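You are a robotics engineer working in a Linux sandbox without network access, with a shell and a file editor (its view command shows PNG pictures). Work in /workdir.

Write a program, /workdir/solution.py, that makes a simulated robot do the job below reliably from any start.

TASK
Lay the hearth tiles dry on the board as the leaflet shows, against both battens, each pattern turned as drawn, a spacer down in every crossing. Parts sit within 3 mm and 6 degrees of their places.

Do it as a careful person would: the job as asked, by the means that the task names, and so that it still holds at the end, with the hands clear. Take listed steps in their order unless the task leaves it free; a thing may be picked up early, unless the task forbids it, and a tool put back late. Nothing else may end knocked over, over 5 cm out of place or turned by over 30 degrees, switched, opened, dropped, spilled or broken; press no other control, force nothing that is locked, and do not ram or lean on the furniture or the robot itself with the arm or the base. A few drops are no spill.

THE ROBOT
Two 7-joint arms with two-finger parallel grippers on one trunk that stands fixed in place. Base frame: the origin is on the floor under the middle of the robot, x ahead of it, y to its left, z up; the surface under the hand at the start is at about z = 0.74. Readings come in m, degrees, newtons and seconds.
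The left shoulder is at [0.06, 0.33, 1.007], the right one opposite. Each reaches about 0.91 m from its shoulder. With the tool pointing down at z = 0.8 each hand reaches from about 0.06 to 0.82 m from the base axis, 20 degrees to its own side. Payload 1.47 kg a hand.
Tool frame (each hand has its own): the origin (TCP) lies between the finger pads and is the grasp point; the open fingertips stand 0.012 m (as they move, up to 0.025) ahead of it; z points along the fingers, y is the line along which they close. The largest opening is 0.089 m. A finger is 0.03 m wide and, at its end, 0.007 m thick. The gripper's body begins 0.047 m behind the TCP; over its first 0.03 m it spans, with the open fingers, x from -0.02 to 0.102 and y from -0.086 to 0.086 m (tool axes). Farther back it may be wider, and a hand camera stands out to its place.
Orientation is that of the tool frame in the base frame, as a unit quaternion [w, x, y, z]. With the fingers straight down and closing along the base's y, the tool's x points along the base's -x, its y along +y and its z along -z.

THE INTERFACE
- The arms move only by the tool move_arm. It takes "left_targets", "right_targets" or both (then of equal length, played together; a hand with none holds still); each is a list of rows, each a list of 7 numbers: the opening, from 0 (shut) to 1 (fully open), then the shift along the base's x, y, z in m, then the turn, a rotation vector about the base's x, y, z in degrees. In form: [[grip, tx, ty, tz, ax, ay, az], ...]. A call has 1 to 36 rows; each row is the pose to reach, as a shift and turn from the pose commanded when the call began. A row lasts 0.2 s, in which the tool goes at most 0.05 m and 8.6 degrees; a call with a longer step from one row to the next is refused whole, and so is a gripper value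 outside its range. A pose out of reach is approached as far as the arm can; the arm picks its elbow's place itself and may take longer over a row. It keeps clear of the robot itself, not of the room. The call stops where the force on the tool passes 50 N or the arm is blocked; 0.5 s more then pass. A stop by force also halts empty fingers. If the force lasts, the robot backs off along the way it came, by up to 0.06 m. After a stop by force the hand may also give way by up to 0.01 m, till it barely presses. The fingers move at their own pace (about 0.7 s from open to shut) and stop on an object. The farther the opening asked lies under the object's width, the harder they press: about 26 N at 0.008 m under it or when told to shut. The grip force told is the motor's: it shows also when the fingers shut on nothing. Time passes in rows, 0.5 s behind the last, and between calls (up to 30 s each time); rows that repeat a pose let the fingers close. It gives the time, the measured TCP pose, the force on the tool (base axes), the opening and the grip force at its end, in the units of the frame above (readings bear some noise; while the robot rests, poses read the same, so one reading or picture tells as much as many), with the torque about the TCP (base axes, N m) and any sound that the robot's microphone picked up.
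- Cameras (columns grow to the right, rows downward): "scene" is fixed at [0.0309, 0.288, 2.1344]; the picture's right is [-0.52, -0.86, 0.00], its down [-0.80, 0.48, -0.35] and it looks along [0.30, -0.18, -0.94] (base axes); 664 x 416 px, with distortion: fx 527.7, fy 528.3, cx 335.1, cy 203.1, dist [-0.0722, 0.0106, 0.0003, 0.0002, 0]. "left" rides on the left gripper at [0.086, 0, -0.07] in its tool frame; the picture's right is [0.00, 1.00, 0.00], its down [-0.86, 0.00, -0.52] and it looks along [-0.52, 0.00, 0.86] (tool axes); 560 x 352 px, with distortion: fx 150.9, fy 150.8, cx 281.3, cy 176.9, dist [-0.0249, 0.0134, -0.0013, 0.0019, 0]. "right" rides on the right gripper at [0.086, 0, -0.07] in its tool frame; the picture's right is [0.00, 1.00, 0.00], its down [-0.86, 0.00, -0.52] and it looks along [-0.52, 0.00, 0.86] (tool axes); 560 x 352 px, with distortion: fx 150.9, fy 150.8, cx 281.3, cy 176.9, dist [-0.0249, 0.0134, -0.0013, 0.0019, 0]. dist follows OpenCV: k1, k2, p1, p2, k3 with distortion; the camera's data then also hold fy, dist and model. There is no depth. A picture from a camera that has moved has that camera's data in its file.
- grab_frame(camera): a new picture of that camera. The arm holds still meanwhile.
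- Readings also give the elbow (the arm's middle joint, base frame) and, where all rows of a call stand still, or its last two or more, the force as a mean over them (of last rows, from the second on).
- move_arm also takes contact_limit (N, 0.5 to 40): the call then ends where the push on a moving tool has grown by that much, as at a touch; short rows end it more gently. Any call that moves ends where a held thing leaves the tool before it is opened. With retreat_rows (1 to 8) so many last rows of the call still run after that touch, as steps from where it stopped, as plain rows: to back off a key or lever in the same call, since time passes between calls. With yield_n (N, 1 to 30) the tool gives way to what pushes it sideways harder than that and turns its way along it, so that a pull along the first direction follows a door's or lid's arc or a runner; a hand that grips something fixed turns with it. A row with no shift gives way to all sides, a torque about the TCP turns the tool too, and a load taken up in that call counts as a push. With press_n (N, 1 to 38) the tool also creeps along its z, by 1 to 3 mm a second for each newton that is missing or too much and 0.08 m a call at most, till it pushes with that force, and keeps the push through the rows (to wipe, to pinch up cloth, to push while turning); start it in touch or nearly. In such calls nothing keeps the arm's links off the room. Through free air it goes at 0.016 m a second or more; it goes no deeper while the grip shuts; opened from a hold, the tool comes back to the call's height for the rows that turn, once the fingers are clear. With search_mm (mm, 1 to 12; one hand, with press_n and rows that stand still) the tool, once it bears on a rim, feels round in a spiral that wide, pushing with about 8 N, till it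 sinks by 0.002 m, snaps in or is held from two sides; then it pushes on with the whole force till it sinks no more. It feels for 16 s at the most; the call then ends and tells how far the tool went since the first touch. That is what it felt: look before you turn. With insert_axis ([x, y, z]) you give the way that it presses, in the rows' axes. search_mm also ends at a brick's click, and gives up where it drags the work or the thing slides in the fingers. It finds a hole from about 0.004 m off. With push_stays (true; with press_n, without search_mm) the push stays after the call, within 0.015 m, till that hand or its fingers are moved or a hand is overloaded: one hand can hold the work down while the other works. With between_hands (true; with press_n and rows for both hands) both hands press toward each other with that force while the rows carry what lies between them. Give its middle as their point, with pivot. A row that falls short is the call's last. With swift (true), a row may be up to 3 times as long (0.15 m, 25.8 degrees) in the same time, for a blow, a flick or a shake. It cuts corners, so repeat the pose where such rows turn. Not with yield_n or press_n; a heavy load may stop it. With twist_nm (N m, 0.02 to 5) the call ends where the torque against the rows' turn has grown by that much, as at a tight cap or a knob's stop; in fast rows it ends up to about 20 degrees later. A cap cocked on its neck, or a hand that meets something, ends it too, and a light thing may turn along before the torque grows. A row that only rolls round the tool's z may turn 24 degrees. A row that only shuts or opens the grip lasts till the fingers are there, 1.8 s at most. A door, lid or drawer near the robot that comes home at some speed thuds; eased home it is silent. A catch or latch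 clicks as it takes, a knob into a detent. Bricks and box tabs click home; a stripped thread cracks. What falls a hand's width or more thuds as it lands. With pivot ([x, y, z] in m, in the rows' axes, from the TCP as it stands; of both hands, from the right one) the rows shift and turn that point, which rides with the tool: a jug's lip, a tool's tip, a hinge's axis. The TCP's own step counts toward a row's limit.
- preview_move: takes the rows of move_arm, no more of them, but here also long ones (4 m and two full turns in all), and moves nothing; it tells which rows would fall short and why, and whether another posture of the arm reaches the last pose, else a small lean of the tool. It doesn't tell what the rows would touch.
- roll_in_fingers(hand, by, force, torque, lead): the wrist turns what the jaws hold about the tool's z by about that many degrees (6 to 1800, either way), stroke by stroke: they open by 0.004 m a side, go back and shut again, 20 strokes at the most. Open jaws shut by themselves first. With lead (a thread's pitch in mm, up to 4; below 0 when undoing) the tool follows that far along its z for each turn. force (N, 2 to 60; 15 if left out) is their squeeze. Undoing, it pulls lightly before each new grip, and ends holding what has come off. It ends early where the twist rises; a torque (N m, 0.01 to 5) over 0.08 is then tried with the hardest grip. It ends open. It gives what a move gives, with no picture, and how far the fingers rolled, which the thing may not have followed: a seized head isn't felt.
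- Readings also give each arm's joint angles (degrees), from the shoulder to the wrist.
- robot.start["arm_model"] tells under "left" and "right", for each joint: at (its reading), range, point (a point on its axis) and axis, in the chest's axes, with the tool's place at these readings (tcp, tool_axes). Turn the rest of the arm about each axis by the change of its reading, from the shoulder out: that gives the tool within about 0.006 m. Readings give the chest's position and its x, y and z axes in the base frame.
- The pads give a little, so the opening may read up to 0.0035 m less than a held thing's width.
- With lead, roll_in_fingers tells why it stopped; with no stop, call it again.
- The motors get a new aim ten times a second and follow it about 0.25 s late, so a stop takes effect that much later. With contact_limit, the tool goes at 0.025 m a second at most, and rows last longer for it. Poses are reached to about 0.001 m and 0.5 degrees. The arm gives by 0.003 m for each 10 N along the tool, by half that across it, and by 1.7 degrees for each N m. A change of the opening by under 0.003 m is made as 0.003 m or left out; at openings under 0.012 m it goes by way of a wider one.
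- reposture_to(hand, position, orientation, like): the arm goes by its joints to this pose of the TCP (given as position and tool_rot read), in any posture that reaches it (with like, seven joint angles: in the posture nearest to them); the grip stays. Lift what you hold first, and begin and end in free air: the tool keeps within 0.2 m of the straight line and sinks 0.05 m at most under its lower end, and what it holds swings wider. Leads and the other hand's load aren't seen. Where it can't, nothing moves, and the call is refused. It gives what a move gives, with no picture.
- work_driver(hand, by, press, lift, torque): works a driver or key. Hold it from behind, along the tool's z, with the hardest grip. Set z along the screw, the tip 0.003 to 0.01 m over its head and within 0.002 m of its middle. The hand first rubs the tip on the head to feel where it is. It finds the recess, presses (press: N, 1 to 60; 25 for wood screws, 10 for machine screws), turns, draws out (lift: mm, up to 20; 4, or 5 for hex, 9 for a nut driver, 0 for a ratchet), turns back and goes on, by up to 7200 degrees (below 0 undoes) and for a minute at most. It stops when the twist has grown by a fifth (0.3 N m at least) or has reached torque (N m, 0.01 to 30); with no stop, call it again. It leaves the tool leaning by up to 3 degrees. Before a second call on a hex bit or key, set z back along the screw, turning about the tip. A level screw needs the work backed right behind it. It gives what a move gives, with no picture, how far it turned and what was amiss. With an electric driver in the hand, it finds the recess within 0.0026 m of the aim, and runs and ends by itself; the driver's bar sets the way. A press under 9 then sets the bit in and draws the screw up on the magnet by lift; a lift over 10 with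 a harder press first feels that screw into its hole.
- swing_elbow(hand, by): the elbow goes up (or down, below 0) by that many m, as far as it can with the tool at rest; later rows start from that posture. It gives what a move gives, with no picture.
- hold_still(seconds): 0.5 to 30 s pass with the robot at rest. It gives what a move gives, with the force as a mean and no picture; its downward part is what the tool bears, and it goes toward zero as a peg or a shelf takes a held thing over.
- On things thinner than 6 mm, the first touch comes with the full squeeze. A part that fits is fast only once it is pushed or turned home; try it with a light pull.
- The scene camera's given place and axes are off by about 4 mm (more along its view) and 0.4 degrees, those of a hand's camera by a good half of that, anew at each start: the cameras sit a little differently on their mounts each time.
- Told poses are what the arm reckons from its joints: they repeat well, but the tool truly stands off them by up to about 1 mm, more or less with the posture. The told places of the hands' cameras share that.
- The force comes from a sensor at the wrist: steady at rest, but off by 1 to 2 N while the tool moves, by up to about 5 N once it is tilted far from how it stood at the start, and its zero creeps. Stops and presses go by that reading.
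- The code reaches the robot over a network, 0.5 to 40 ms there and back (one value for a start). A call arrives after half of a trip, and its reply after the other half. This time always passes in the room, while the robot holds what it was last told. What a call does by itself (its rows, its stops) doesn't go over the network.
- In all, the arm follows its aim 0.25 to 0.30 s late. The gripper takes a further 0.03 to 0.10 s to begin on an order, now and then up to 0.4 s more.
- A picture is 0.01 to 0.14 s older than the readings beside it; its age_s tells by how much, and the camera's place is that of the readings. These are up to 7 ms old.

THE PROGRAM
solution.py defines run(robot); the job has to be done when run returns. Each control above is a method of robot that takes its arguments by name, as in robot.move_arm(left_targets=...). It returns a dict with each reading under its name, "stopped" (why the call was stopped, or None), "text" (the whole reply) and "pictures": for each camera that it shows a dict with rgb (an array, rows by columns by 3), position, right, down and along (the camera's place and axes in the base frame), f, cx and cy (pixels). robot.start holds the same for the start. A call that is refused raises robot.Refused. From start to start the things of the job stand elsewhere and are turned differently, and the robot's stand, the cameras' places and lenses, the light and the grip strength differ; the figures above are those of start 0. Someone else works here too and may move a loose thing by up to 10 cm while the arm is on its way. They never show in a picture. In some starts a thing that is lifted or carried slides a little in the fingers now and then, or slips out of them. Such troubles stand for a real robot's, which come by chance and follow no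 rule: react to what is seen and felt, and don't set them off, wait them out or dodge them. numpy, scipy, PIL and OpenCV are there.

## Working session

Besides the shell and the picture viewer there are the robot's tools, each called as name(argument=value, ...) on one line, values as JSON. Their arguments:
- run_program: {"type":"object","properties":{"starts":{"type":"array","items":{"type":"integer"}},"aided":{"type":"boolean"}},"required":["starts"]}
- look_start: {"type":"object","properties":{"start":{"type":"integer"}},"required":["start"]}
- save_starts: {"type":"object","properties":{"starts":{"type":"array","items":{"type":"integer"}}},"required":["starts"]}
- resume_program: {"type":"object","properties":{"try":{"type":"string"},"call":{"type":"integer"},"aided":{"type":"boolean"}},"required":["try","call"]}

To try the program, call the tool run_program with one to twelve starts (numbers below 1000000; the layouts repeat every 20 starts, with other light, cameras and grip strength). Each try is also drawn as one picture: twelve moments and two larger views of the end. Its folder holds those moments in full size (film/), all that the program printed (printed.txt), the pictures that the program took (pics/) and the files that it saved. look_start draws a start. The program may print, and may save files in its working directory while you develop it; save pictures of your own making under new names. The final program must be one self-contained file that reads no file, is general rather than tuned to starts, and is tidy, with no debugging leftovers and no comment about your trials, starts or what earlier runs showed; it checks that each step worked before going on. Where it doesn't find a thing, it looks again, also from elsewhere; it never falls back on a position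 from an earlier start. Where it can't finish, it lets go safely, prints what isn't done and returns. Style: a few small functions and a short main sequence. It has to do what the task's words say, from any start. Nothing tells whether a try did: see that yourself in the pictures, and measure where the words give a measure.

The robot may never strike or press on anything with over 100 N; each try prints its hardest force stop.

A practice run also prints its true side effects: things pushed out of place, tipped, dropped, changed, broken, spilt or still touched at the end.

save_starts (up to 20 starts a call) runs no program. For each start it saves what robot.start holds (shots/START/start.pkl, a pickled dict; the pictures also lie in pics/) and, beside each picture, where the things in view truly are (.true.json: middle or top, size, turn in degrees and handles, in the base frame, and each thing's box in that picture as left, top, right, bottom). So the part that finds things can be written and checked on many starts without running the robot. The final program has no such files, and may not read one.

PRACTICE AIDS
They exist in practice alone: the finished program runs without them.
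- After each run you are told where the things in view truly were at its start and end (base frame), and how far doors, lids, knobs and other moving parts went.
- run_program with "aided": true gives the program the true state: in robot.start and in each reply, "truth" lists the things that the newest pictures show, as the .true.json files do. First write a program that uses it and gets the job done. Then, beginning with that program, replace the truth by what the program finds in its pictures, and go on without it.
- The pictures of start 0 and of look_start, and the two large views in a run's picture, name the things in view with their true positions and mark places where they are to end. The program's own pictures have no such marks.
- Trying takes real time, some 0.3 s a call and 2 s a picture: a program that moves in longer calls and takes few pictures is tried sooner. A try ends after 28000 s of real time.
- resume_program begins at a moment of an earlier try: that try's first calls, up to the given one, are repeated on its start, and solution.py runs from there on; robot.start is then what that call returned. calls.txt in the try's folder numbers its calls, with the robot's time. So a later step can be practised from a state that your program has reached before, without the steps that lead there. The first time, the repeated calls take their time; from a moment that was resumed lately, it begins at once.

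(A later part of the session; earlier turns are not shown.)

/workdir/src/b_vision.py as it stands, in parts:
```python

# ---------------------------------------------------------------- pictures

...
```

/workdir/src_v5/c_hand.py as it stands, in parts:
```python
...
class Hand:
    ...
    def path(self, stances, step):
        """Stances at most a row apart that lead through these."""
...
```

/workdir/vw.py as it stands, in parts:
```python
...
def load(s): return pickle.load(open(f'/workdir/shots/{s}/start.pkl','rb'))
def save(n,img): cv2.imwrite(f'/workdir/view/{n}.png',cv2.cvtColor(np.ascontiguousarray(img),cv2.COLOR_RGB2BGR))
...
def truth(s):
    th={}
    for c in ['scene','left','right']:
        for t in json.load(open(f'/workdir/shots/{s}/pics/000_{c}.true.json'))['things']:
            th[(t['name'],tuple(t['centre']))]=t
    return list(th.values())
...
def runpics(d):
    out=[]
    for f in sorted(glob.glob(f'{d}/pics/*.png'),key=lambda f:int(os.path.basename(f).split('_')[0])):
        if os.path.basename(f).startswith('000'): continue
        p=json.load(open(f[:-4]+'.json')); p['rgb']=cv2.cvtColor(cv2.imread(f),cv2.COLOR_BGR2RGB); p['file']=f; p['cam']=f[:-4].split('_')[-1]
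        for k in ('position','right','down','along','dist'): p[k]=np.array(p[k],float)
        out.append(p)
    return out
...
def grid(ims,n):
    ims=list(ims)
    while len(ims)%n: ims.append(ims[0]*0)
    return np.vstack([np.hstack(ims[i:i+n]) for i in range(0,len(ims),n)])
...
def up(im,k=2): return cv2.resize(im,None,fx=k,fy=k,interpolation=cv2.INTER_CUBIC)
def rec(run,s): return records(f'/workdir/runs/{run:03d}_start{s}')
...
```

run_program(starts=[40,43,45,46,47,49,51,52])

```text
start 40: the program ran to its end; ended at 1396 s after 673 calls; force stops 0; side effects: none; picture: runs/038_start40/film.png
truly, at the start (base frame, m): tile layout board middle [0.478, 0.046, 0.75], turned -90.0 degrees; black and red corner tile middle [0.523, 0.35, 0.745], turned -25.0 degrees; plain red tile middle [0.355, 0.251, 0.745], turned 1.0 degrees; plain red tile middle [0.357, -0.262, 0.745], turned 128.0 degrees; black and red corner tile middle [0.358, -0.132, 0.745], turned -82.0 degrees; beige star tile middle [0.586, -0.25, 0.745], turned -114.0 degrees; blue half rosette tile middle [0.566, 0.249, 0.745], turned -100.0 degrees; blue half rosette tile middle [0.458, -0.148, 0.745], turned -5.0 degrees; beige star tile middle [0.376, 0.376, 0.745], turned -93.0 degrees; black and red corner tile middle [0.446, 0.252, 0.745], turned -88.0 degrees; plain red tile middle [0.67, 0.333, 0.745], turned -31.0 degrees; plain red tile middle [0.482, -0.274, 0.745], turned -117.0 degrees; black and red corner tile middle [0.56, -0.167, 0.745], turned -2.0 degrees; green tile spacer middle [0.257, 0.23, 0.753], turned -125.0 degrees; green tile spacer middle [0.245, 0.181, 0.753], turned 20.0 degrees; green tile spacer middle [0.294, 0.109, 0.753],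 turned 68.0 degrees
truly, at the end (base frame, m): tile layout board middle [0.478, 0.046, 0.75], turned -90.0 degrees; plain red tile middle [0.544, 0.071, 0.758], turned 0.0 degrees; black and red corner tile middle [0.544, -0.038, 0.758], turned -180.0 degrees; beige star tile middle [0.489, -0.038, 0.758], turned -90.0 degrees; blue half rosette tile middle [0.489, 0.016, 0.758], turned 90.0 degrees; blue half rosette tile middle [0.489, 0.072, 0.758], turned -90.0 degrees; beige star tile middle [0.488, 0.127, 0.758], turned -89.0 degrees; black and red corner tile middle [0.543, 0.127, 0.758], turned -90.0 degrees; plain red tile middle [0.544, 0.016, 0.758], turned -90.0 degrees; green tile spacer middle [0.516, 0.1, 0.768], turned 90.0 degrees; green tile spacer middle [0.517, 0.044, 0.768], turned -180.0 degrees; green tile spacer middle [0.517, -0.011, 0.768], turned -90.0 degrees; blue patch cord middle [0.285, 0.551, 0.743]; green patch cord middle [0.38, 0.551, 0.743]; blue plug middle [0.309, 0.673, 0.746], turned 0.0 degrees; green plug middle [0.356, 0.673, 0.746], turned 0.0 degrees

start 43: the program ran to its end; ended at 1440 s after 709 calls; force stops 0; side effects: none; picture: runs/038_start43/film.png
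truly, at the start (base frame, m): tile layout board middle [0.439, -0.071, 0.75], turned -87.0 degrees; black and red corner tile middle [0.45, 0.28, 0.745], turned 66.0 degrees; plain red tile middle [0.35, 0.113, 0.745], turned -95.0 degrees; plain red tile middle [0.334, -0.346, 0.745], turned -161.0 degrees; black and red corner tile middle [0.352, -0.256, 0.745], turned 171.0 degrees; beige star tile middle [0.661, -0.25, 0.745], turned -3.0 degrees; blue half rosette tile middle [0.537, 0.176, 0.745], turned -106.0 degrees; blue half rosette tile middle [0.429, -0.277, 0.745], turned 0.0 degrees; beige star tile middle [0.359, 0.236, 0.745], turned -138.0 degrees; black and red corner tile middle [0.447, 0.163, 0.745], turned -85.0 degrees; plain red tile middle [0.552, 0.27, 0.745], turned 118.0 degrees; plain red tile middle [0.513, -0.33, 0.745], turned -170.0 degrees; black and red corner tile middle [0.588, -0.266, 0.745], turned -7.0 degrees; green tile spacer middle [0.26, 0.091, 0.753], turned -144.0 degrees; green tile spacer middle [0.248, 0.044, 0.753], turned 171.0 degrees; green tile spacer middle [0.257, -0.01, 0.753], turned -30.0 degrees
truly, at the end (base frame, m): tile layout board middle [0.439, -0.071, 0.75], turned -87.0 degrees; black and red corner tile middle [0.39, 0.008, 0.758], turned 4.0 degrees; plain red tile middle [0.504, -0.039, 0.758], turned -87.0 degrees; plain red tile middle [0.393, -0.046, 0.758], turned -86.0 degrees; black and red corner tile middle [0.51, -0.151, 0.758], turned -176.0 degrees; beige star tile middle [0.455, -0.154, 0.758], turned 3.0 degrees; blue half rosette tile middle [0.452, -0.098, 0.758], turned 93.0 degrees; blue half rosette tile middle [0.449, -0.043, 0.758], turned -86.0 degrees; beige star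 tile middle [0.445, 0.012, 0.758], turned -176.0 degrees; black and red corner tile middle [0.5, 0.015, 0.758], turned -87.0 degrees; plain red tile middle [0.397, -0.102, 0.758], turned 93.0 degrees; plain red tile middle [0.507, -0.096, 0.758], turned -177.0 degrees; black and red corner tile middle [0.4, -0.157, 0.758], turned 94.0 degrees; green tile spacer middle [0.425, -0.128, 0.768], turned -177.0 degrees; green tile spacer middle [0.419, -0.017, 0.768], turned -176.0 degrees; green tile spacer middle [0.475, -0.014, 0.768], turned 3.0 degrees

start 45: the program ran to its end; ended at 1357 s after 704 calls; force stops 0; side effects: none; picture: runs/038_start45/film.png
truly, at the start (base frame, m): tile layout board middle [0.486, -0.124, 0.75], turned -89.0 degrees; black and red corner tile middle [0.501, 0.237, 0.745], turned -178.0 degrees; plain red tile middle [0.324, 0.033, 0.745], turned -2.0 degrees; plain red tile middle [0.385, -0.38, 0.745], turned 70.0 degrees; black and red corner tile middle [0.372, -0.3, 0.745], turned 2.0 degrees; beige star tile middle [0.567, -0.402, 0.745], turned 19.0 degrees; blue half rosette tile middle [0.59, 0.064, 0.745], turned 43.0 degrees; blue half rosette tile middle [0.47, -0.302, 0.745], turned -2.0 degrees; beige star tile middle [0.378, 0.193, 0.745], turned -63.0 degrees; black and red corner tile middle [0.478, 0.132, 0.745], turned 62.0 degrees; plain red tile middle [0.71, 0.124, 0.745], turned -1.0 degrees; plain red tile middle [0.474, -0.406, 0.745], turned 29.0 degrees; black and red corner tile middle [0.582, -0.315, 0.745], turned -97.0 degrees; green tile spacer middle [0.336, -0.062, 0.753], turned -99.0 degrees; green tile spacer middle [0.269, -0.125, 0.753], turned -116.0 degrees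; green tile spacer middle [0.254, 0.037, 0.753], turned 5.0 degrees
truly, at the end (base frame, m): tile layout board middle [0.486, -0.124, 0.75], turned -89.0 degrees; black and red corner tile middle [0.44, -0.042, 0.758], turned 1.0 degrees; plain red tile middle [0.551, -0.096, 0.758], turned 1.0 degrees; plain red tile middle [0.441, -0.098, 0.758], turned 91.0 degrees; black and red corner tile middle [0.554, -0.207, 0.758], turned -179.0 degrees; beige star tile middle [0.498, -0.207, 0.758], turned 91.0 degrees; blue half rosette tile middle [0.496, -0.152, 0.758], turned 91.0 degrees; blue half rosette tile middle [0.495, -0.097, 0.758], turned -89.0 degrees; beige star tile middle [0.494, -0.042, 0.758], turned -89.0 degrees; black and red corner tile middle [0.55, -0.041, 0.758], turned -89.0 degrees; plain red tile middle [0.441, -0.153, 0.758], turned 1.0 degrees; plain red tile middle [0.552, -0.151, 0.758], turned 91.0 degrees; black and red corner tile middle [0.442, -0.208, 0.758], turned 91.0 degrees; green tile spacer middle [0.522, -0.069, 0.768], turned -89.0 degrees; green tile spacer middle [0.523, -0.124, 0.768], turned -179.0 degrees; green tile spacer middle [0.467, -0.07, 0.768], turned 1.0 degrees

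start 46: the program ran to its end; ended at 1396 s after 669 calls; force stops 0; side effects: none; picture: runs/038_start46/film.png
truly, at the start (base frame, m): tile layout board middle [0.481, 0.037, 0.75], turned -95.0 degrees; black and red corner tile middle [0.493, 0.328, 0.745], turned 85.0 degrees; plain red tile middle [0.38, 0.293, 0.745], turned -95.0 degrees; plain red tile middle [0.352, -0.249, 0.745], turned -116.0 degrees; black and red corner tile middle [0.318, -0.158, 0.745], turned -154.0 degrees; beige star tile middle [0.597, -0.247, 0.745], turned -179.0 degrees; blue half rosette tile middle [0.538, 0.226, 0.745], turned -86.0 degrees; blue half rosette tile middle [0.43, -0.155, 0.745], turned 5.0 degrees; beige star tile middle [0.356, 0.393, 0.745], turned -5.0 degrees; black and red corner tile middle [0.467, 0.249, 0.745], turned -94.0 degrees; plain red tile middle [0.625, 0.255, 0.745], turned 114.0 degrees; plain red tile middle [0.505, -0.255, 0.745], turned -96.0 degrees; black and red corner tile middle [0.535, -0.172, 0.745], turned 4.0 degrees; green tile spacer middle [0.245, 0.181, 0.753], turned -79.0 degrees; green tile spacer middle [0.291, 0.157, 0.753], turned -6.0 degrees; green tile spacer middle [0.32, 0.071, 0.753], turned -18.0 degrees
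truly, at the end (base frame, m): tile layout board middle [0.481, 0.037, 0.75], turned -95.0 degrees; black and red corner tile middle [0.442, 0.122, 0.758], turned -5.0 degrees; plain red tile middle [0.437, 0.068, 0.758], turned -95.0 degrees; beige star tile middle [0.483, -0.048, 0.758], turned 175.0 degrees; blue half rosette tile middle [0.492, 0.063, 0.758], turned -95.0 degrees; blue half rosette tile middle [0.488, 0.007, 0.758], turned 86.0 degrees; beige star tile middle [0.497, 0.118, 0.758], turned -5.0 degrees; black and red corner tile middle [0.553, 0.113, 0.758], turned -95.0 degrees; plain red tile middle [0.548, 0.058, 0.758], turned 85.0 degrees; plain red tile middle [0.544, 0.003, 0.758], turned -95.0 degrees; black and red corner tile middle [0.539, -0.053, 0.758], turned 175.0 degrees; green tile spacer middle [0.467, 0.093, 0.768], turned -5.0 degrees; green tile spacer middle [0.521, 0.088, 0.768], turned -5.0 degrees; green tile spacer middle [0.518, 0.033, 0.768], turned -95.0 degrees; green tile spacer middle [0.462, 0.037, 0.768], turned -95.0 degrees; green tile spacer middle [0.514, -0.023, 0.768], turned -95.0 degrees

start 47: the program ran to its end; ended at 1200 s after 617 calls; force stops 0; side effects: none; picture: runs/038_start47/film.png
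truly, at the start (base frame, m): tile layout board middle [0.549, -0.113, 0.75], turned -91.0 degrees; black and red corner tile middle [0.525, 0.246, 0.745], turned 40.0 degrees; plain red tile middle [0.407, 0.085, 0.745], turned -13.0 degrees; plain red tile middle [0.468, -0.397, 0.745], turned -107.0 degrees; black and red corner tile middle [0.406, -0.315, 0.745], turned 0.0 degrees; beige star tile middle [0.635, -0.413, 0.745], turned -25.0 degrees; blue half rosette tile middle [0.636, 0.08, 0.745], turned 145.0 degrees; blue half rosette tile middle [0.505, -0.299, 0.745], turned 43.0 degrees; beige star tile middle [0.423, 0.183, 0.745], turned -40.0 degrees; black and red corner tile middle [0.556, 0.132, 0.745], turned -90.0 degrees; plain red tile middle [0.665, 0.234, 0.745], turned -18.0 degrees; plain red tile middle [0.55, -0.422, 0.745], turned 73.0 degrees; black and red corner tile middle [0.601, -0.3, 0.745], turned -63.0 degrees; green tile spacer middle [0.39, -0.054, 0.753], turned -112.0 degrees; green tile spacer middle [0.335, -0.004, 0.753], turned -70.0 degrees; green tile spacer middle [0.305, -0.078, 0.753], turned -93.0 degrees
truly, at the end (base frame, m): tile layout board middle [0.549, -0.113, 0.75], turned -91.0 degrees; black and red corner tile middle [0.506, -0.03, 0.758], turned -1.0 degrees; plain red tile middle [0.505, -0.087, 0.758], turned -1.0 degrees; plain red tile middle [0.615, -0.088, 0.758], turned -91.0 degrees; black and red corner tile middle [0.614, -0.199, 0.758], turned 179.0 degrees; beige star tile middle [0.558, -0.198, 0.758], turned -1.0 degrees; blue half rosette tile middle [0.559, -0.143, 0.758], turned 89.0 degrees; blue half rosette tile middle [0.559, -0.087, 0.758], turned -90.0 degrees; beige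 star tile middle [0.56, -0.031, 0.758], turned -91.0 degrees; black and red corner tile middle [0.617, -0.033, 0.758], turned -91.0 degrees; plain red tile middle [0.504, -0.142, 0.758], turned -91.0 degrees; plain red tile middle [0.615, -0.144, 0.758], turned 179.0 degrees; black and red corner tile middle [0.503, -0.197, 0.758], turned 89.0 degrees; green tile spacer middle [0.587, -0.06, 0.768], turned -91.0 degrees; green tile spacer middle [0.532, -0.059, 0.768], turned -91.0 degrees; green tile spacer middle [0.532, -0.115, 0.768], turned -91.0 degrees

start 49: the program ran to its end; ended at 1385 s after 684 calls; force stops 0; side effects: none; picture: runs/038_start49/film.png
truly, at the start (base frame, m): tile layout board middle [0.464, 0.09, 0.75], turned -86.0 degrees; black and red corner tile middle [0.484, 0.352, 0.745], turned -88.0 degrees; plain red tile middle [0.34, 0.304, 0.745], turned -32.0 degrees; plain red tile middle [0.383, -0.185, 0.745], turned 3.0 degrees; black and red corner tile middle [0.363, -0.094, 0.745], turned -79.0 degrees; beige star tile middle [0.606, -0.186, 0.745], turned 27.0 degrees; blue half rosette tile middle [0.584, 0.302, 0.745], turned -88.0 degrees; blue half rosette tile middle [0.481, -0.105, 0.745], turned -88.0 degrees; beige star tile middle [0.374, 0.44, 0.745], turned 25.0 degrees; black and red corner tile middle [0.44, 0.275, 0.745], turned -90.0 degrees; plain red tile middle [0.71, 0.346, 0.745], turned -12.0 degrees; plain red tile middle [0.513, -0.187, 0.745], turned -112.0 degrees; black and red corner tile middle [0.594, -0.096, 0.745], turned -4.0 degrees; green tile spacer middle [0.308, 0.206, 0.753], turned 4.0 degrees; green tile spacer middle [0.265, 0.198, 0.753], turned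 -89.0 degrees; green tile spacer middle [0.282, 0.028, 0.753], turned -147.0 degrees
truly, at the end (base frame, m): tile layout board middle [0.464, 0.09, 0.75], turned -86.0 degrees; black and red corner tile middle [0.414, 0.168, 0.758], turned 4.0 degrees; plain red tile middle [0.528, 0.12, 0.758], turned -86.0 degrees; plain red tile middle [0.417, 0.113, 0.758], turned 4.0 degrees; black and red corner tile middle [0.536, 0.01, 0.758], turned -176.0 degrees; beige star tile middle [0.481, 0.007, 0.758], turned 94.0 degrees; blue half rosette tile middle [0.477, 0.062, 0.758], turned 94.0 degrees; blue half rosette tile middle [0.473, 0.117, 0.758], turned -87.0 degrees; beige star tile middle [0.469, 0.171, 0.758], turned 4.0 degrees; black and red corner tile middle [0.524, 0.176, 0.758], turned -86.0 degrees; plain red tile middle [0.422, 0.058, 0.758], turned -86.0 degrees; plain red tile middle [0.532, 0.066, 0.758], turned -86.0 degrees; black and red corner tile middle [0.426, 0.003, 0.758], turned 94.0 degrees; green tile spacer middle [0.499, 0.146, 0.768], turned 3.0 degrees; green tile spacer middle [0.452, 0.032, 0.768], turned -86.0 degrees; green tile spacer middle [0.502, 0.091, 0.768], turned -86.0 degrees

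start 51: the program ran to its end; ended at 786 s after 394 calls; force stops 9, the hardest at 60 N; side effects: none; picture: runs/038_start51/film.png
truly, at the start (base frame, m): tile layout board middle [0.565, 0.04, 0.75], turned -90.0 degrees; black and red corner tile middle [0.638, 0.435, 0.745], turned 179.0 degrees; plain red tile middle [0.482, 0.265, 0.745], turned 1.0 degrees; plain red tile middle [0.473, -0.231, 0.745], turned -85.0 degrees; black and red corner tile middle [0.485, -0.153, 0.745], turned 2.0 degrees; beige star tile middle [0.674, -0.258, 0.745], turned 28.0 degrees; blue half rosette tile middle [0.654, 0.229, 0.745], turned -87.0 degrees; blue half rosette tile middle [0.572, -0.158, 0.745], turned -9.0 degrees; beige star tile middle [0.581, 0.318, 0.745], turned 136.0 degrees; black and red corner tile middle [0.562, 0.234, 0.745], turned -76.0 degrees; plain red tile middle [0.699, 0.328, 0.745], turned 148.0 degrees; plain red tile middle [0.571, -0.258, 0.745], turned -52.0 degrees; black and red corner tile middle [0.693, -0.153, 0.745], turned -10.0 degrees; green tile spacer middle [0.418, 0.145, 0.753], turned -177.0 degrees; green tile spacer middle [0.386, 0.093, 0.753], turned 77.0 degrees; green tile spacer middle [0.41, 0.049, 0.753], turned -170.0 degrees
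truly, at the end (base frame, m): tile layout board middle [0.565, 0.04, 0.75], turned -90.0 degrees; black and red corner tile middle [0.638, 0.435, 0.745], turned 179.0 degrees; plain red tile middle [0.631, 0.066, 0.758], turned 0.0 degrees; plain red tile middle [0.473, -0.231, 0.745], turned -85.0 degrees; black and red corner tile middle [0.631, -0.044, 0.758], turned -180.0 degrees; beige star tile middle [0.577, -0.043, 0.758], turned 90.0 degrees; blue half rosette tile middle [0.575, 0.066, 0.758], turned -90.0 degrees; blue half rosette tile middle [0.576, 0.011, 0.758], turned 90.0 degrees; beige star tile middle [0.576, 0.121, 0.758], turned 90.0 degrees; black and red corner tile middle [0.631, 0.121, 0.758], turned -90.0 degrees; plain red tile middle [0.699, 0.328, 0.745], turned 148.0 degrees; plain red tile middle [0.631, 0.011, 0.758], turned 0.0 degrees; black and red corner tile middle [0.693, -0.153, 0.745], turned -10.0 degrees; green tile spacer middle [0.604, 0.094, 0.768], turned 180.0 degrees; green tile spacer middle [0.604, 0.039, 0.768], turned 90.0 degrees; green tile spacer middle [0.604, -0.016, 0.768], turned -180.0 degrees
Stopped, as the left hand did not get through. Not done: corner, red, red, corner, spacer, spacer, spacer, strip, strip, the last check.

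start 52: the program ran to its end; ended at 1210 s after 620 calls; force stops 0; side effects: none; picture: runs/038_start52/film.png
truly, at the start (base frame, m): tile layout board middle [0.527, -0.118, 0.75], turned -91.0 degrees; black and red corner tile middle [0.557, 0.248, 0.745], turned -44.0 degrees; plain red tile middle [0.384, 0.083, 0.745], turned -76.0 degrees; plain red tile middle [0.436, -0.418, 0.745], turned 75.0 degrees; black and red corner tile middle [0.429, -0.312, 0.745], turned -2.0 degrees; beige star tile middle [0.631, -0.414, 0.745], turned 122.0 degrees; blue half rosette tile middle [0.617, 0.06, 0.745], turned -82.0 degrees; blue half rosette tile middle [0.528, -0.314, 0.745], turned -5.0 degrees; beige star tile middle [0.379, 0.175, 0.745], turned -83.0 degrees; black and red corner tile middle [0.498, 0.092, 0.745], turned -7.0 degrees; plain red tile middle [0.648, 0.195, 0.745], turned 5.0 degrees; plain red tile middle [0.531, -0.419, 0.745], turned -61.0 degrees; black and red corner tile middle [0.61, -0.299, 0.745], turned -9.0 degrees; green tile spacer middle [0.309, 0.055, 0.753], turned -54.0 degrees; green tile spacer middle [0.336, 0.008, 0.753], turned -133.0 degrees; green tile spacer middle [0.321, -0.135, 0.753], turned -8.0 degrees
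truly, at the end (base frame, m): tile layout board middle [0.527, -0.118, 0.75], turned -91.0 degrees; black and red corner tile middle [0.484, -0.036, 0.758], turned -1.0 degrees; plain red tile middle [0.483, -0.091, 0.758], turned -91.0 degrees; plain red tile middle [0.592, -0.148, 0.758], turned 89.0 degrees; black and red corner tile middle [0.591, -0.204, 0.758], turned 179.0 degrees; beige star tile middle [0.536, -0.202, 0.758], turned 179.0 degrees; blue half rosette tile middle [0.538, -0.147, 0.758], turned 89.0 degrees; blue half rosette tile middle [0.538, -0.092, 0.758], turned -91.0 degrees; beige star tile middle [0.539, -0.037, 0.758], turned -91.0 degrees; black and red corner tile middle [0.595, -0.038, 0.758], turned -91.0 degrees; plain red tile middle [0.482, -0.146, 0.758], turned -1.0 degrees; plain red tile middle [0.593, -0.094, 0.758], turned -1.0 degrees; black and red corner tile middle [0.481, -0.202, 0.758], turned 89.0 degrees; green tile spacer middle [0.51, -0.174, 0.768], turned -92.0 degrees; green tile spacer middle [0.512, -0.064, 0.768], turned 179.0 degrees; green tile spacer middle [0.511, -0.119, 0.768], turned -1.0 degrees
```

```bash
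cd /workdir; tail -42 runs/038_start51/log.txt | cut -c1-260; tail -32 runs/038_start51/calls.txt
```

```text
[282]   LAID [-0.4 -1. ] 0.00 0.20 
[282] star [191.9 -81.3   0. ]
[284]   choice right 2.48 [ 674.87 -257.84  766.8   118.05   -0.     -0.  ] 16.80
[307]   LAID [ 0.8 -1.6] 0.00 0.10 
[307] spacer [ 53.65 -53.65   0.  ]
[310]   choice left 1.96 [418.51 144.6  781.   -85.85  -0.    -0.  ] 12.15
[317]   crossing [ 0.3 -0.6] 0.06
[321]   insert 0 (0, 0) 0.70
[329]   SEATED [-0.8  0.8] 6.00 0.52 -0.60
[329] spacer [108.95 -53.65   0.  ]
[333]   choice left 2.27 [386.63  92.42 781.    75.86  -0.    -0.  ] 11.01
[339]   crossing [ 0.3 -0.3] 0.11
[343]   insert 0 (0, 0) 9.10
[345]   insert 1 (0.8, 0) 0.30
[351]   SEATED [-0.2 -0.4] 4.80 0.52 -0.70
[351] spacer [164.25 -53.65   0.  ]
[354]   choice left 2.14 [ 410.39   49.17  781.   -167.49   -0.     -0.  ] 16.75
[360]   crossing [-0.6  0.9] 0.18
[364]   insert 0 (0, 0) 9.40
[372]   insert 4 (0, -0.7) 0.50
[378]   SEATED [ 1.  -0.4] 6.00 0.48 -0.70
[378] corner [  26.  -136.6   90. ]
[380]   PRESSED [-6.1, -16.4, 3.9] None [639.8 510.3 819.1]
[380] TROUBLE the left hand did not get through
[381] STOP stopped in row 2 (left hand): the force on the tool passed its limit at 50 N (the readings are from after the 
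[381] TROUBLE the left hand did not get through
[382] STOP stopped in row 2 (left hand): the force on the tool passed its limit at 50 N (the readings are from after the 
[382] TROUBLE the left hand did not get through
[383] STOP stopped in row 2 (left hand): the force on the tool passed its limit at 56 N (the readings are from after the 
[383] TROUBLE the left hand did not get through
[384] STOP stopped in row 2 (left hand): the force on the tool passed its limit at 52 N (the readings are from after the 
[384] TROUBLE the left hand did not get through
[385] STOP stopped in row 2 (left hand): the force on the tool passed its limit at 52 N (the readings are from after the 
[385] TROUBLE the left hand did not get through
[386] STOP stopped in row 2 (left hand): the force on the tool passed its limit at 60 N (the readings are from after the 
[386] TROUBLE the left hand did not get through
[387] STOP stopped in row 2 (left hand): the force on the tool passed its limit at 60 N (the readings are from after the 
[387] TROUBLE the left hand did not get through
[388] STOP stopped in row 2 (left hand): the force on the tool passed its limit at 58 N (the readings are from after the 
[388] TROUBLE the left hand did not get through
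[389] STOP stopped in row 2 (left hand): the force on the tool passed its limit at 59 N (the readings are from after the 
[389] TROUBLE the left hand did not get through
363 735.8 s move_arm
364 737.8 s move_arm
365 739.4 s move_arm
366 741.4 s move_arm
367 743.0 s move_arm
368 744.6 s move_arm
369 746.1 s move_arm
370 748.1 s move_arm
371 749.7 s move_arm
372 753.6 s move_arm
373 755.0 s move_arm
374 756.0 s move_arm
375 757.3 s move_arm
376 757.4 s grab_frame
377 759.5 s move_arm
378 764.2 s move_arm
379 765.4 s move_arm
380 768.9 s move_arm
381 769.8 s move_arm
382 770.7 s move_arm
383 771.6 s move_arm
384 772.5 s move_arm
385 773.4 s move_arm
386 774.2 s move_arm
387 775.5 s move_arm
388 776.3 s move_arm
389 777.5 s move_arm
390 780.8 s move_arm
391 780.9 s grab_frame
392 783.3 s move_arm
393 783.3 s grab_frame
394 786.5 s move_arm
```

View /workdir/runs/038_start51/film.png

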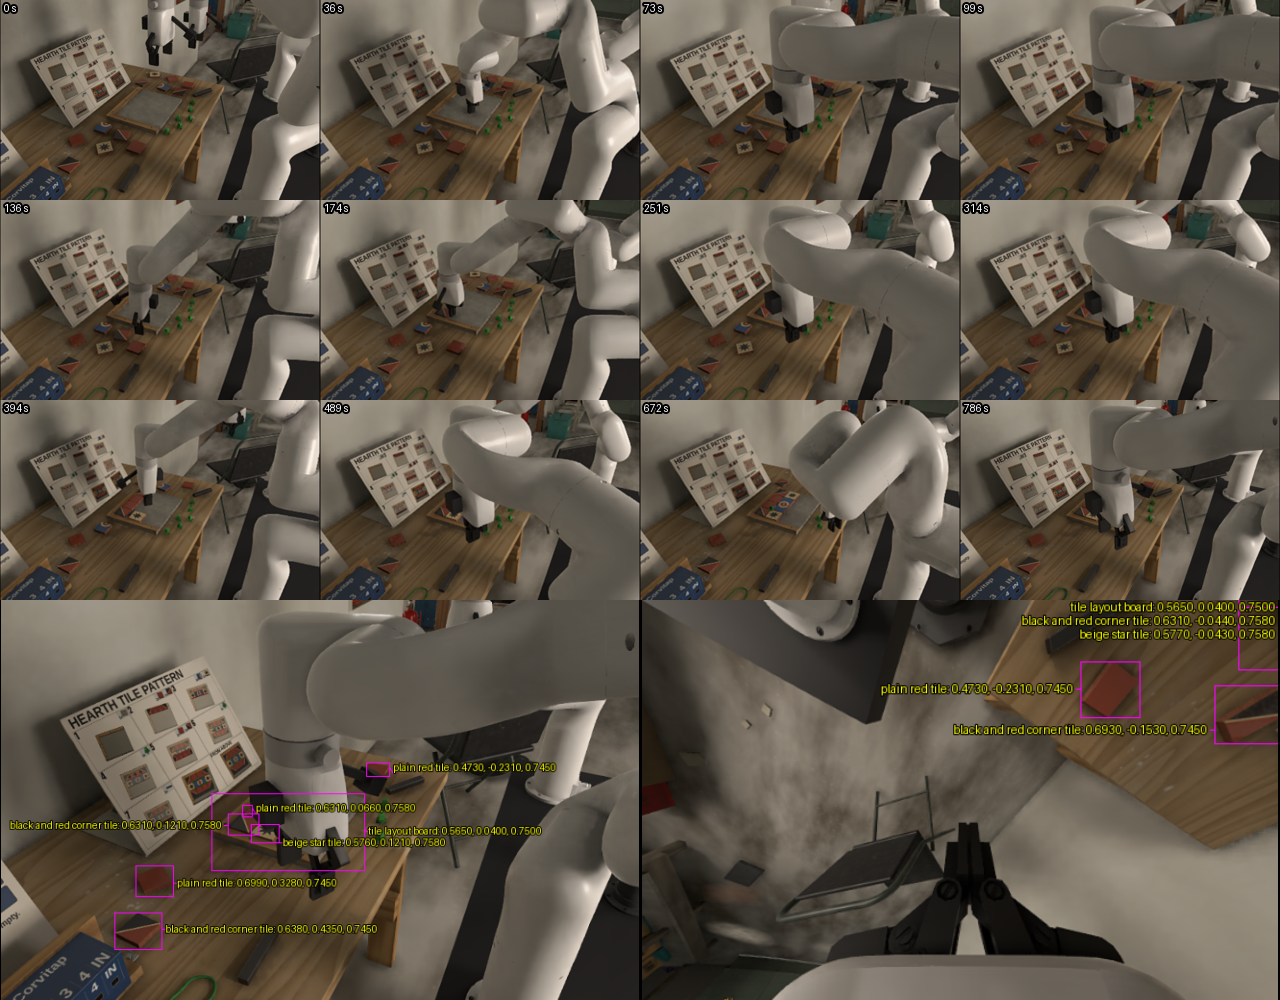

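```bash
cd /workdir; ls runs/038_start51 runs/038_start51/pics | grep -v json | tr '\n' ' ' | cut -c1-900; python - <<'EOF'
from vw import *
a=cv2.imread('runs/038_start51/'+sorted(os.path.basename(f) for f in glob.glob('runs/038_start51/survey*.png'))[-1])[...,::-1]
P=runpics('runs/038_start51')
L=[p for p in P if p['cam']=='left']
for p in L[:2]+L[13:20]: print(p['file'],p['position'])
sc=cv2.imread('runs/038_start51/pics/000_scene.png')[...,::-1]
S=[p for p in L if p['position'][2]>1.0 and p['position'][1]>0.25]
print([(p['file'][-14:],p['position']) for p in S])
def fitto(im): return cv2.resize(im,(840,528))
save('x',grid([fitto(a),fitto(sc),fitto(S[-2]['rgb']),fitto(S[-1]['rgb'])],2))
EOF
```

```text
runs/038_start51: calls.txt film film.png log.txt pics printed.txt records0000.pkl solution.py survey11.png survey79.png  runs/038_start51/pics: 000_left.png 000_right.png 000_scene.png 005_right.png 007_right.png 011_left.png 013_left.png 016_left.png 018_left.png 023_left.png 026_left.png 029_left.png 031_left.png 033_left.png 036_left.png 038_left.png 040_left.png 043_left.png 048_right.png 051_right.png 056_right.png 058_right.png 061_right.png 063_right.png 066_right.png 068_right.png 070_right.png 073_right.png 075_right.png 079_right.png 081_right.png 084_right.png 086_right.png 090_left.png 092_left.png 094_left.png 096_left.png 099_left.png 105_left.png 112_left.png 119_left.png 126_left.png 130_left.png 136_left.png 142_left.png 149_left.png 156_left.png 162_right.png 168_right.png 175_right.png 181_right.png 188_right.png 191_right.png 198_right.png 205_right.png 212_right.png
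runs/038_start51/pics/011_left.png [0.4884 0.3308 1.0303]
runs/038_start51/pics/013_left.png [0.4885 0.0698 1.0305]
runs/038_start51/pics/090_left.png [0.4336 0.3302 1.0315]
runs/038_start51/pics/092_left.png [0.6039 0.3292 1.0308]
runs/038_start51/pics/094_left.png [0.6031 0.0692 1.0305]
runs/038_start51/pics/096_left.png [0.4332 0.07   1.0307]
runs/038_start51/pics/099_left.png [0.5642 0.2315 0.8905]
runs/038_start51/pics/105_left.png [0.709  0.1058 0.8698]
runs/038_start51/pics/112_left.png [0.6234 0.1053 0.8897]
[('s/011_left.png', array([0.4884, 0.3308, 1.0303])), ('s/090_left.png', array([0.4336, 0.3302, 1.0315])), ('s/092_left.png', array([0.6039, 0.3292, 1.0308]))]
```

View /workdir/view/x.png

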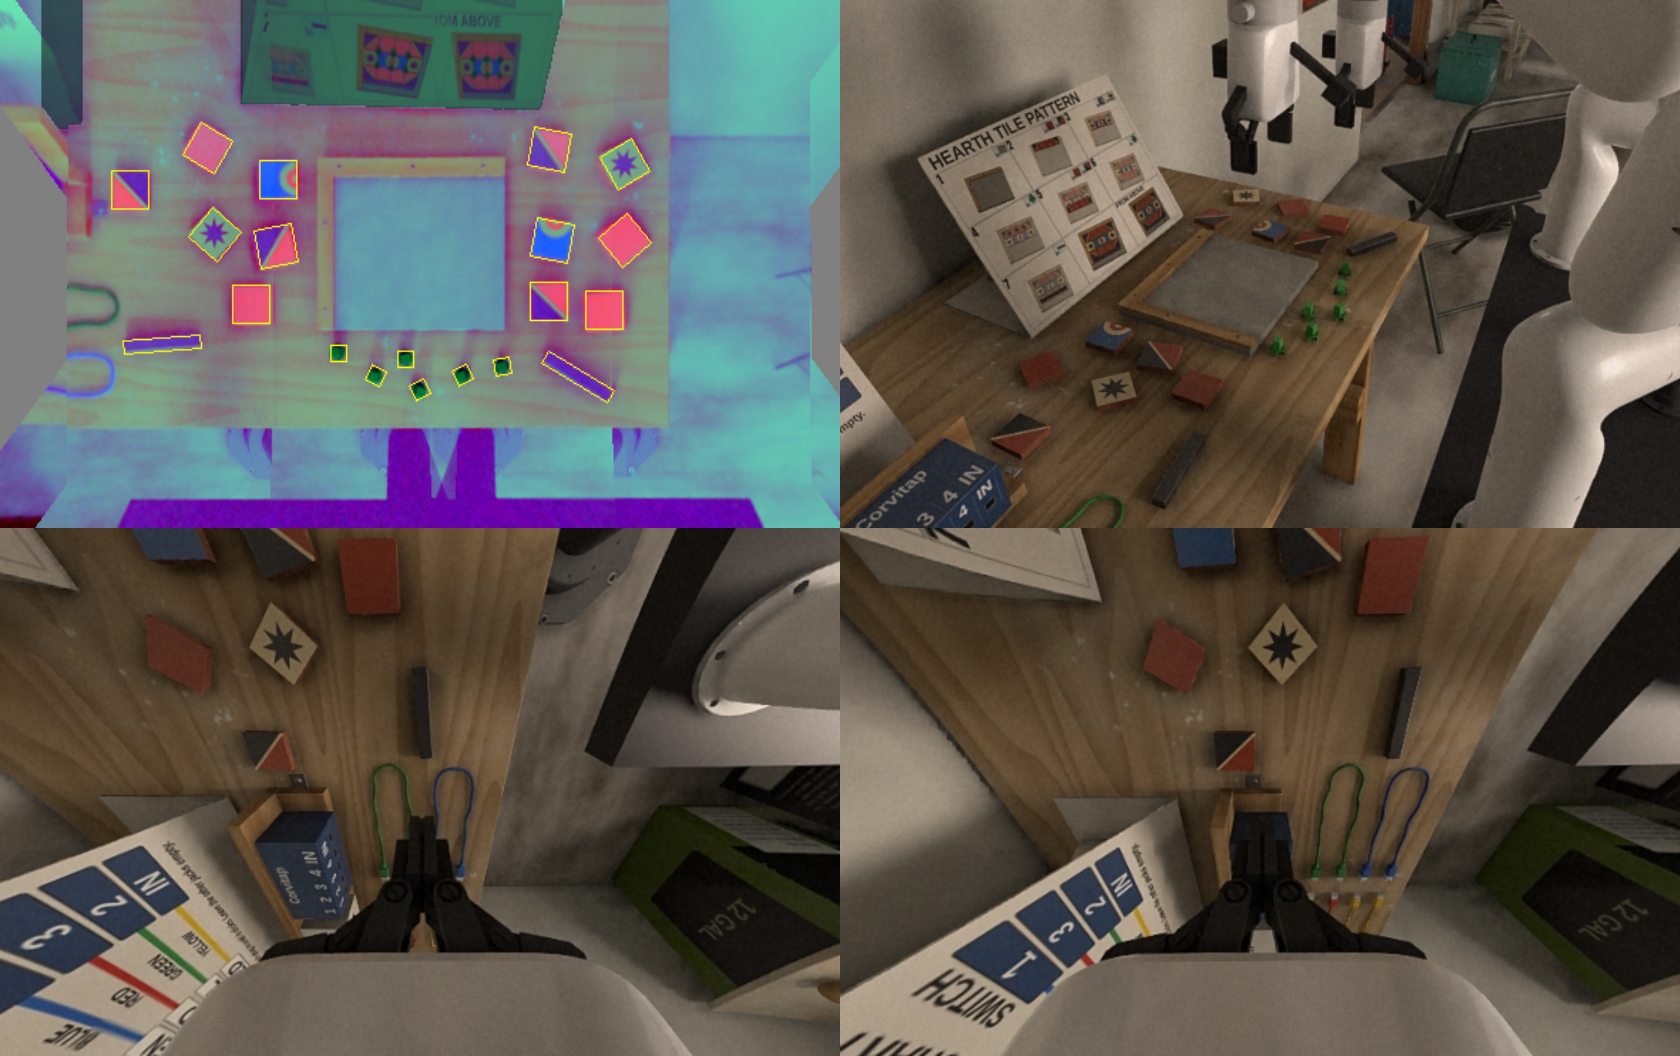

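```bash
cd /workdir; ls shots | tr '\n' ' '; python - <<'EOF'
from vw import *
for s in range(20):
    try: T=truth(s)
    except Exception as e: print(s,e); continue
    job=[t for t in T if any(k in t['name'] for k in ('tile','strip'))]
    oth=[t for t in T if t not in job]
    ys=[t['centre'][1] for t in job]; xs=[t['centre'][0] for t in job]
    print(s,'job y %.2f..%.2f x %.2f..%.2f'%(min(ys),max(ys),min(xs),max(xs)),[(t['name'][:14],[round(c,2) for c in t['centre']]) for t in oth][:3])
print(truth(11)[0])
ims=[cv2.resize(load(s)['pictures']['scene']['rgb'],(400,250)) for s in range(20)]
for s,im in enumerate(ims): cv2.putText(im,str(s),(4,18),0,0.7,(255,255,0),2)
save('x',grid(ims,5))
EOF
```

```text
0 1 10 11 12 13 14 15 16 17 18 19 2 3 4 5 6 7 8 9 0 job y -0.27..0.38 x 0.24..0.67 []
1 job y -0.30..0.28 x 0.32..0.72 []
2 job y -0.30..0.31 x 0.30..0.71 []
3 job y -0.35..0.28 x 0.25..0.66 []
4 job y -0.38..0.32 x 0.35..0.79 []
5 job y -0.41..0.24 x 0.25..0.71 []
6 job y -0.26..0.39 x 0.24..0.62 []
7 job y -0.42..0.25 x 0.30..0.67 []
8 job y -0.21..0.46 x 0.40..0.76 []
9 job y -0.19..0.44 x 0.27..0.71 []
10 job y -0.37..0.27 x 0.27..0.62 []
11 job y -0.26..0.43 x 0.39..0.70 []
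12 job y -0.42..0.25 x 0.31..0.65 []
13 job y -0.25..0.40 x 0.27..0.63 []
14 job y -0.36..0.27 x 0.38..0.69 []
15 job y -0.30..0.37 x 0.34..0.75 []
16 job y -0.25..0.41 x 0.39..0.74 []
17 job y -0.31..0.35 x 0.40..0.81 []
18 job y -0.31..0.38 x 0.25..0.64 []
19 job y -0.21..0.41 x 0.29..0.66 []
{'name': 'tile layout board', 'centre': [0.565, 0.04, 0.75], 'size': [0.26, 0.232, 0.02], 'yaw': -90.0, 'tilt': 0, 'foot_top_z': [0.74, 0.76], 'box': [312, 142, 445, 221]}
```

View /workdir/view/x.png

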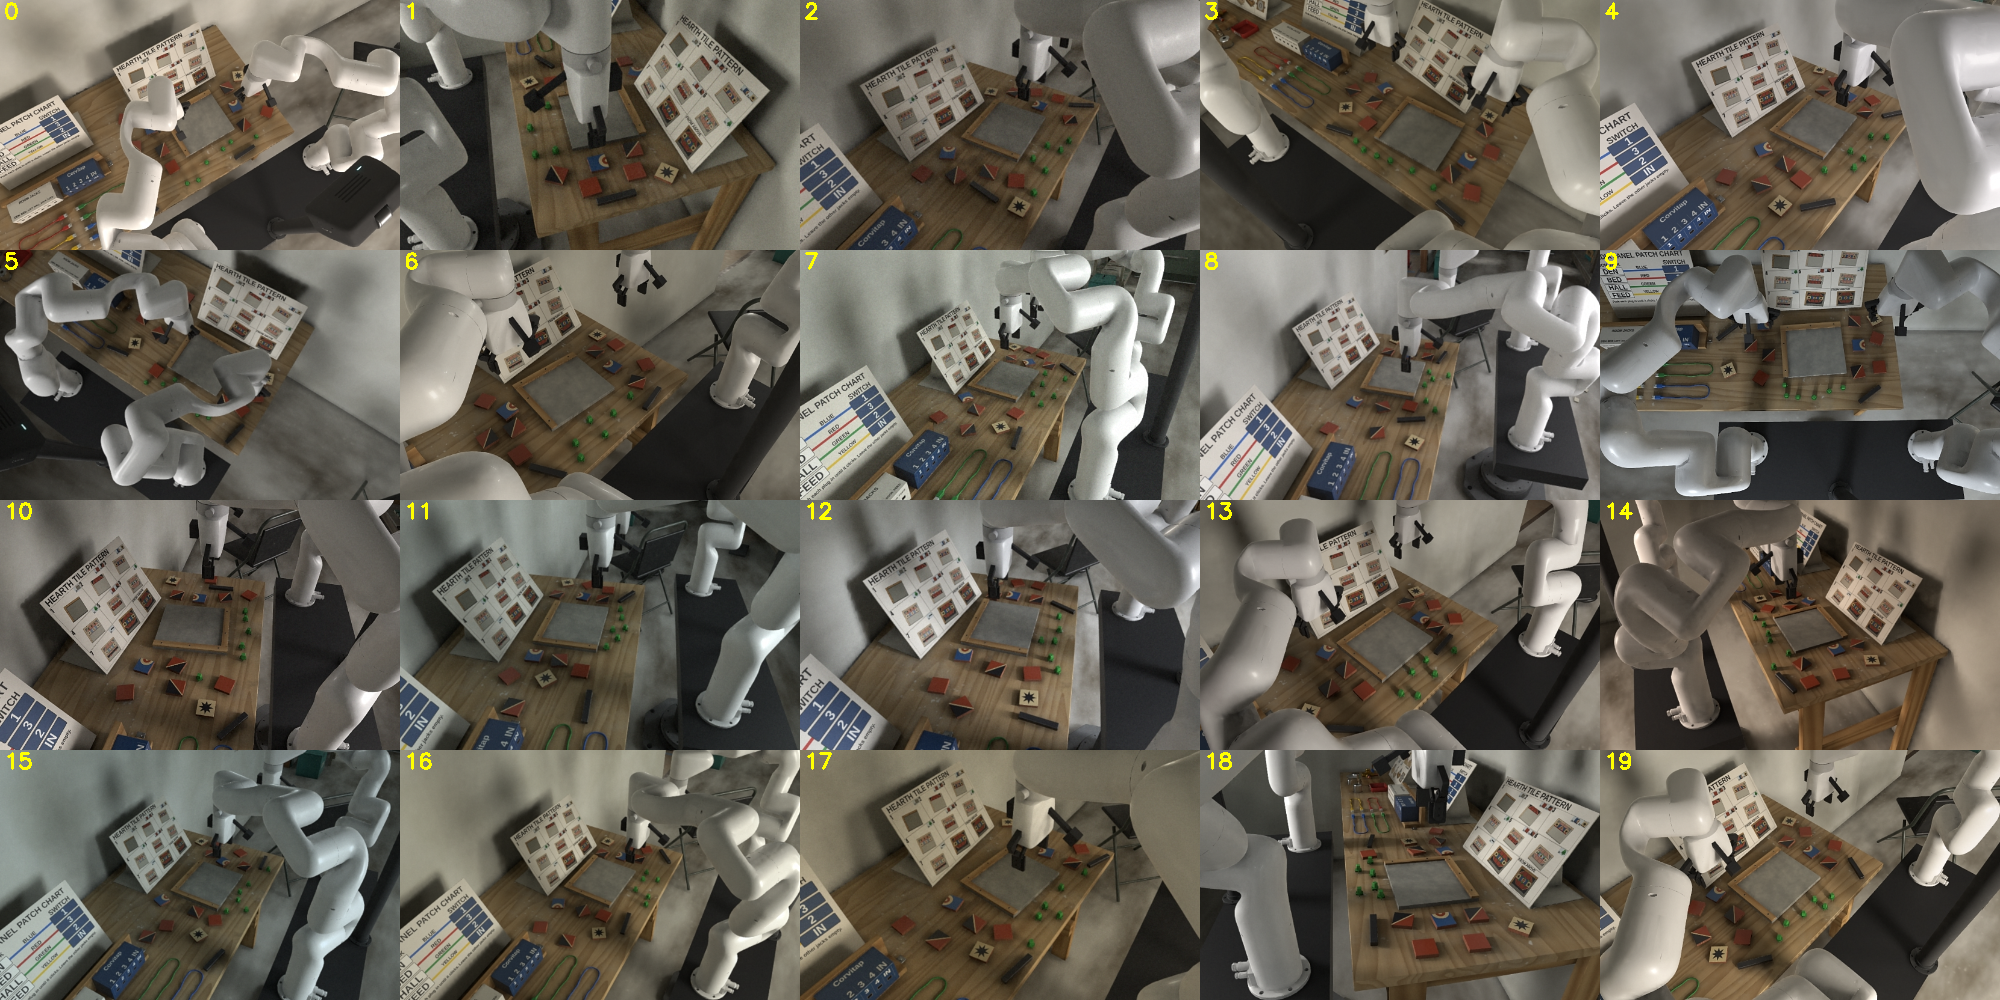

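```bash
cd /workdir; cat > t28.py <<'EOF'
from vw import *
import solution as S
P={os.path.basename(p['file']):p for p in runpics('runs/038_start51')}
r=rec(38,51)[-1]
m,z,_=r['hands']['left']
ims=[]
for n in ('090_left.png','092_left.png'):
    im=up(P[n]['rgb'][120:290,110:330],4)
    for x in range(120,330,20): cv2.putText(im,str(x),((x-110)*4,12),0,0.4,(255,255,0)); cv2.line(im,((x-110)*4,0),((x-110)*4,6),(255,255,0))
    for y in range(130,290,20): cv2.putText(im,str(y),(0,(y-120)*4),0,0.4,(255,255,0)); cv2.line(im,(0,(y-120)*4),(30,(y-120)*4),(255,255,0))
    ims.append((255*(im/255.)**0.7).astype('u1'))
save('x',grid(ims,2))
EOF
python t28.py
```

```text
(no output)
```

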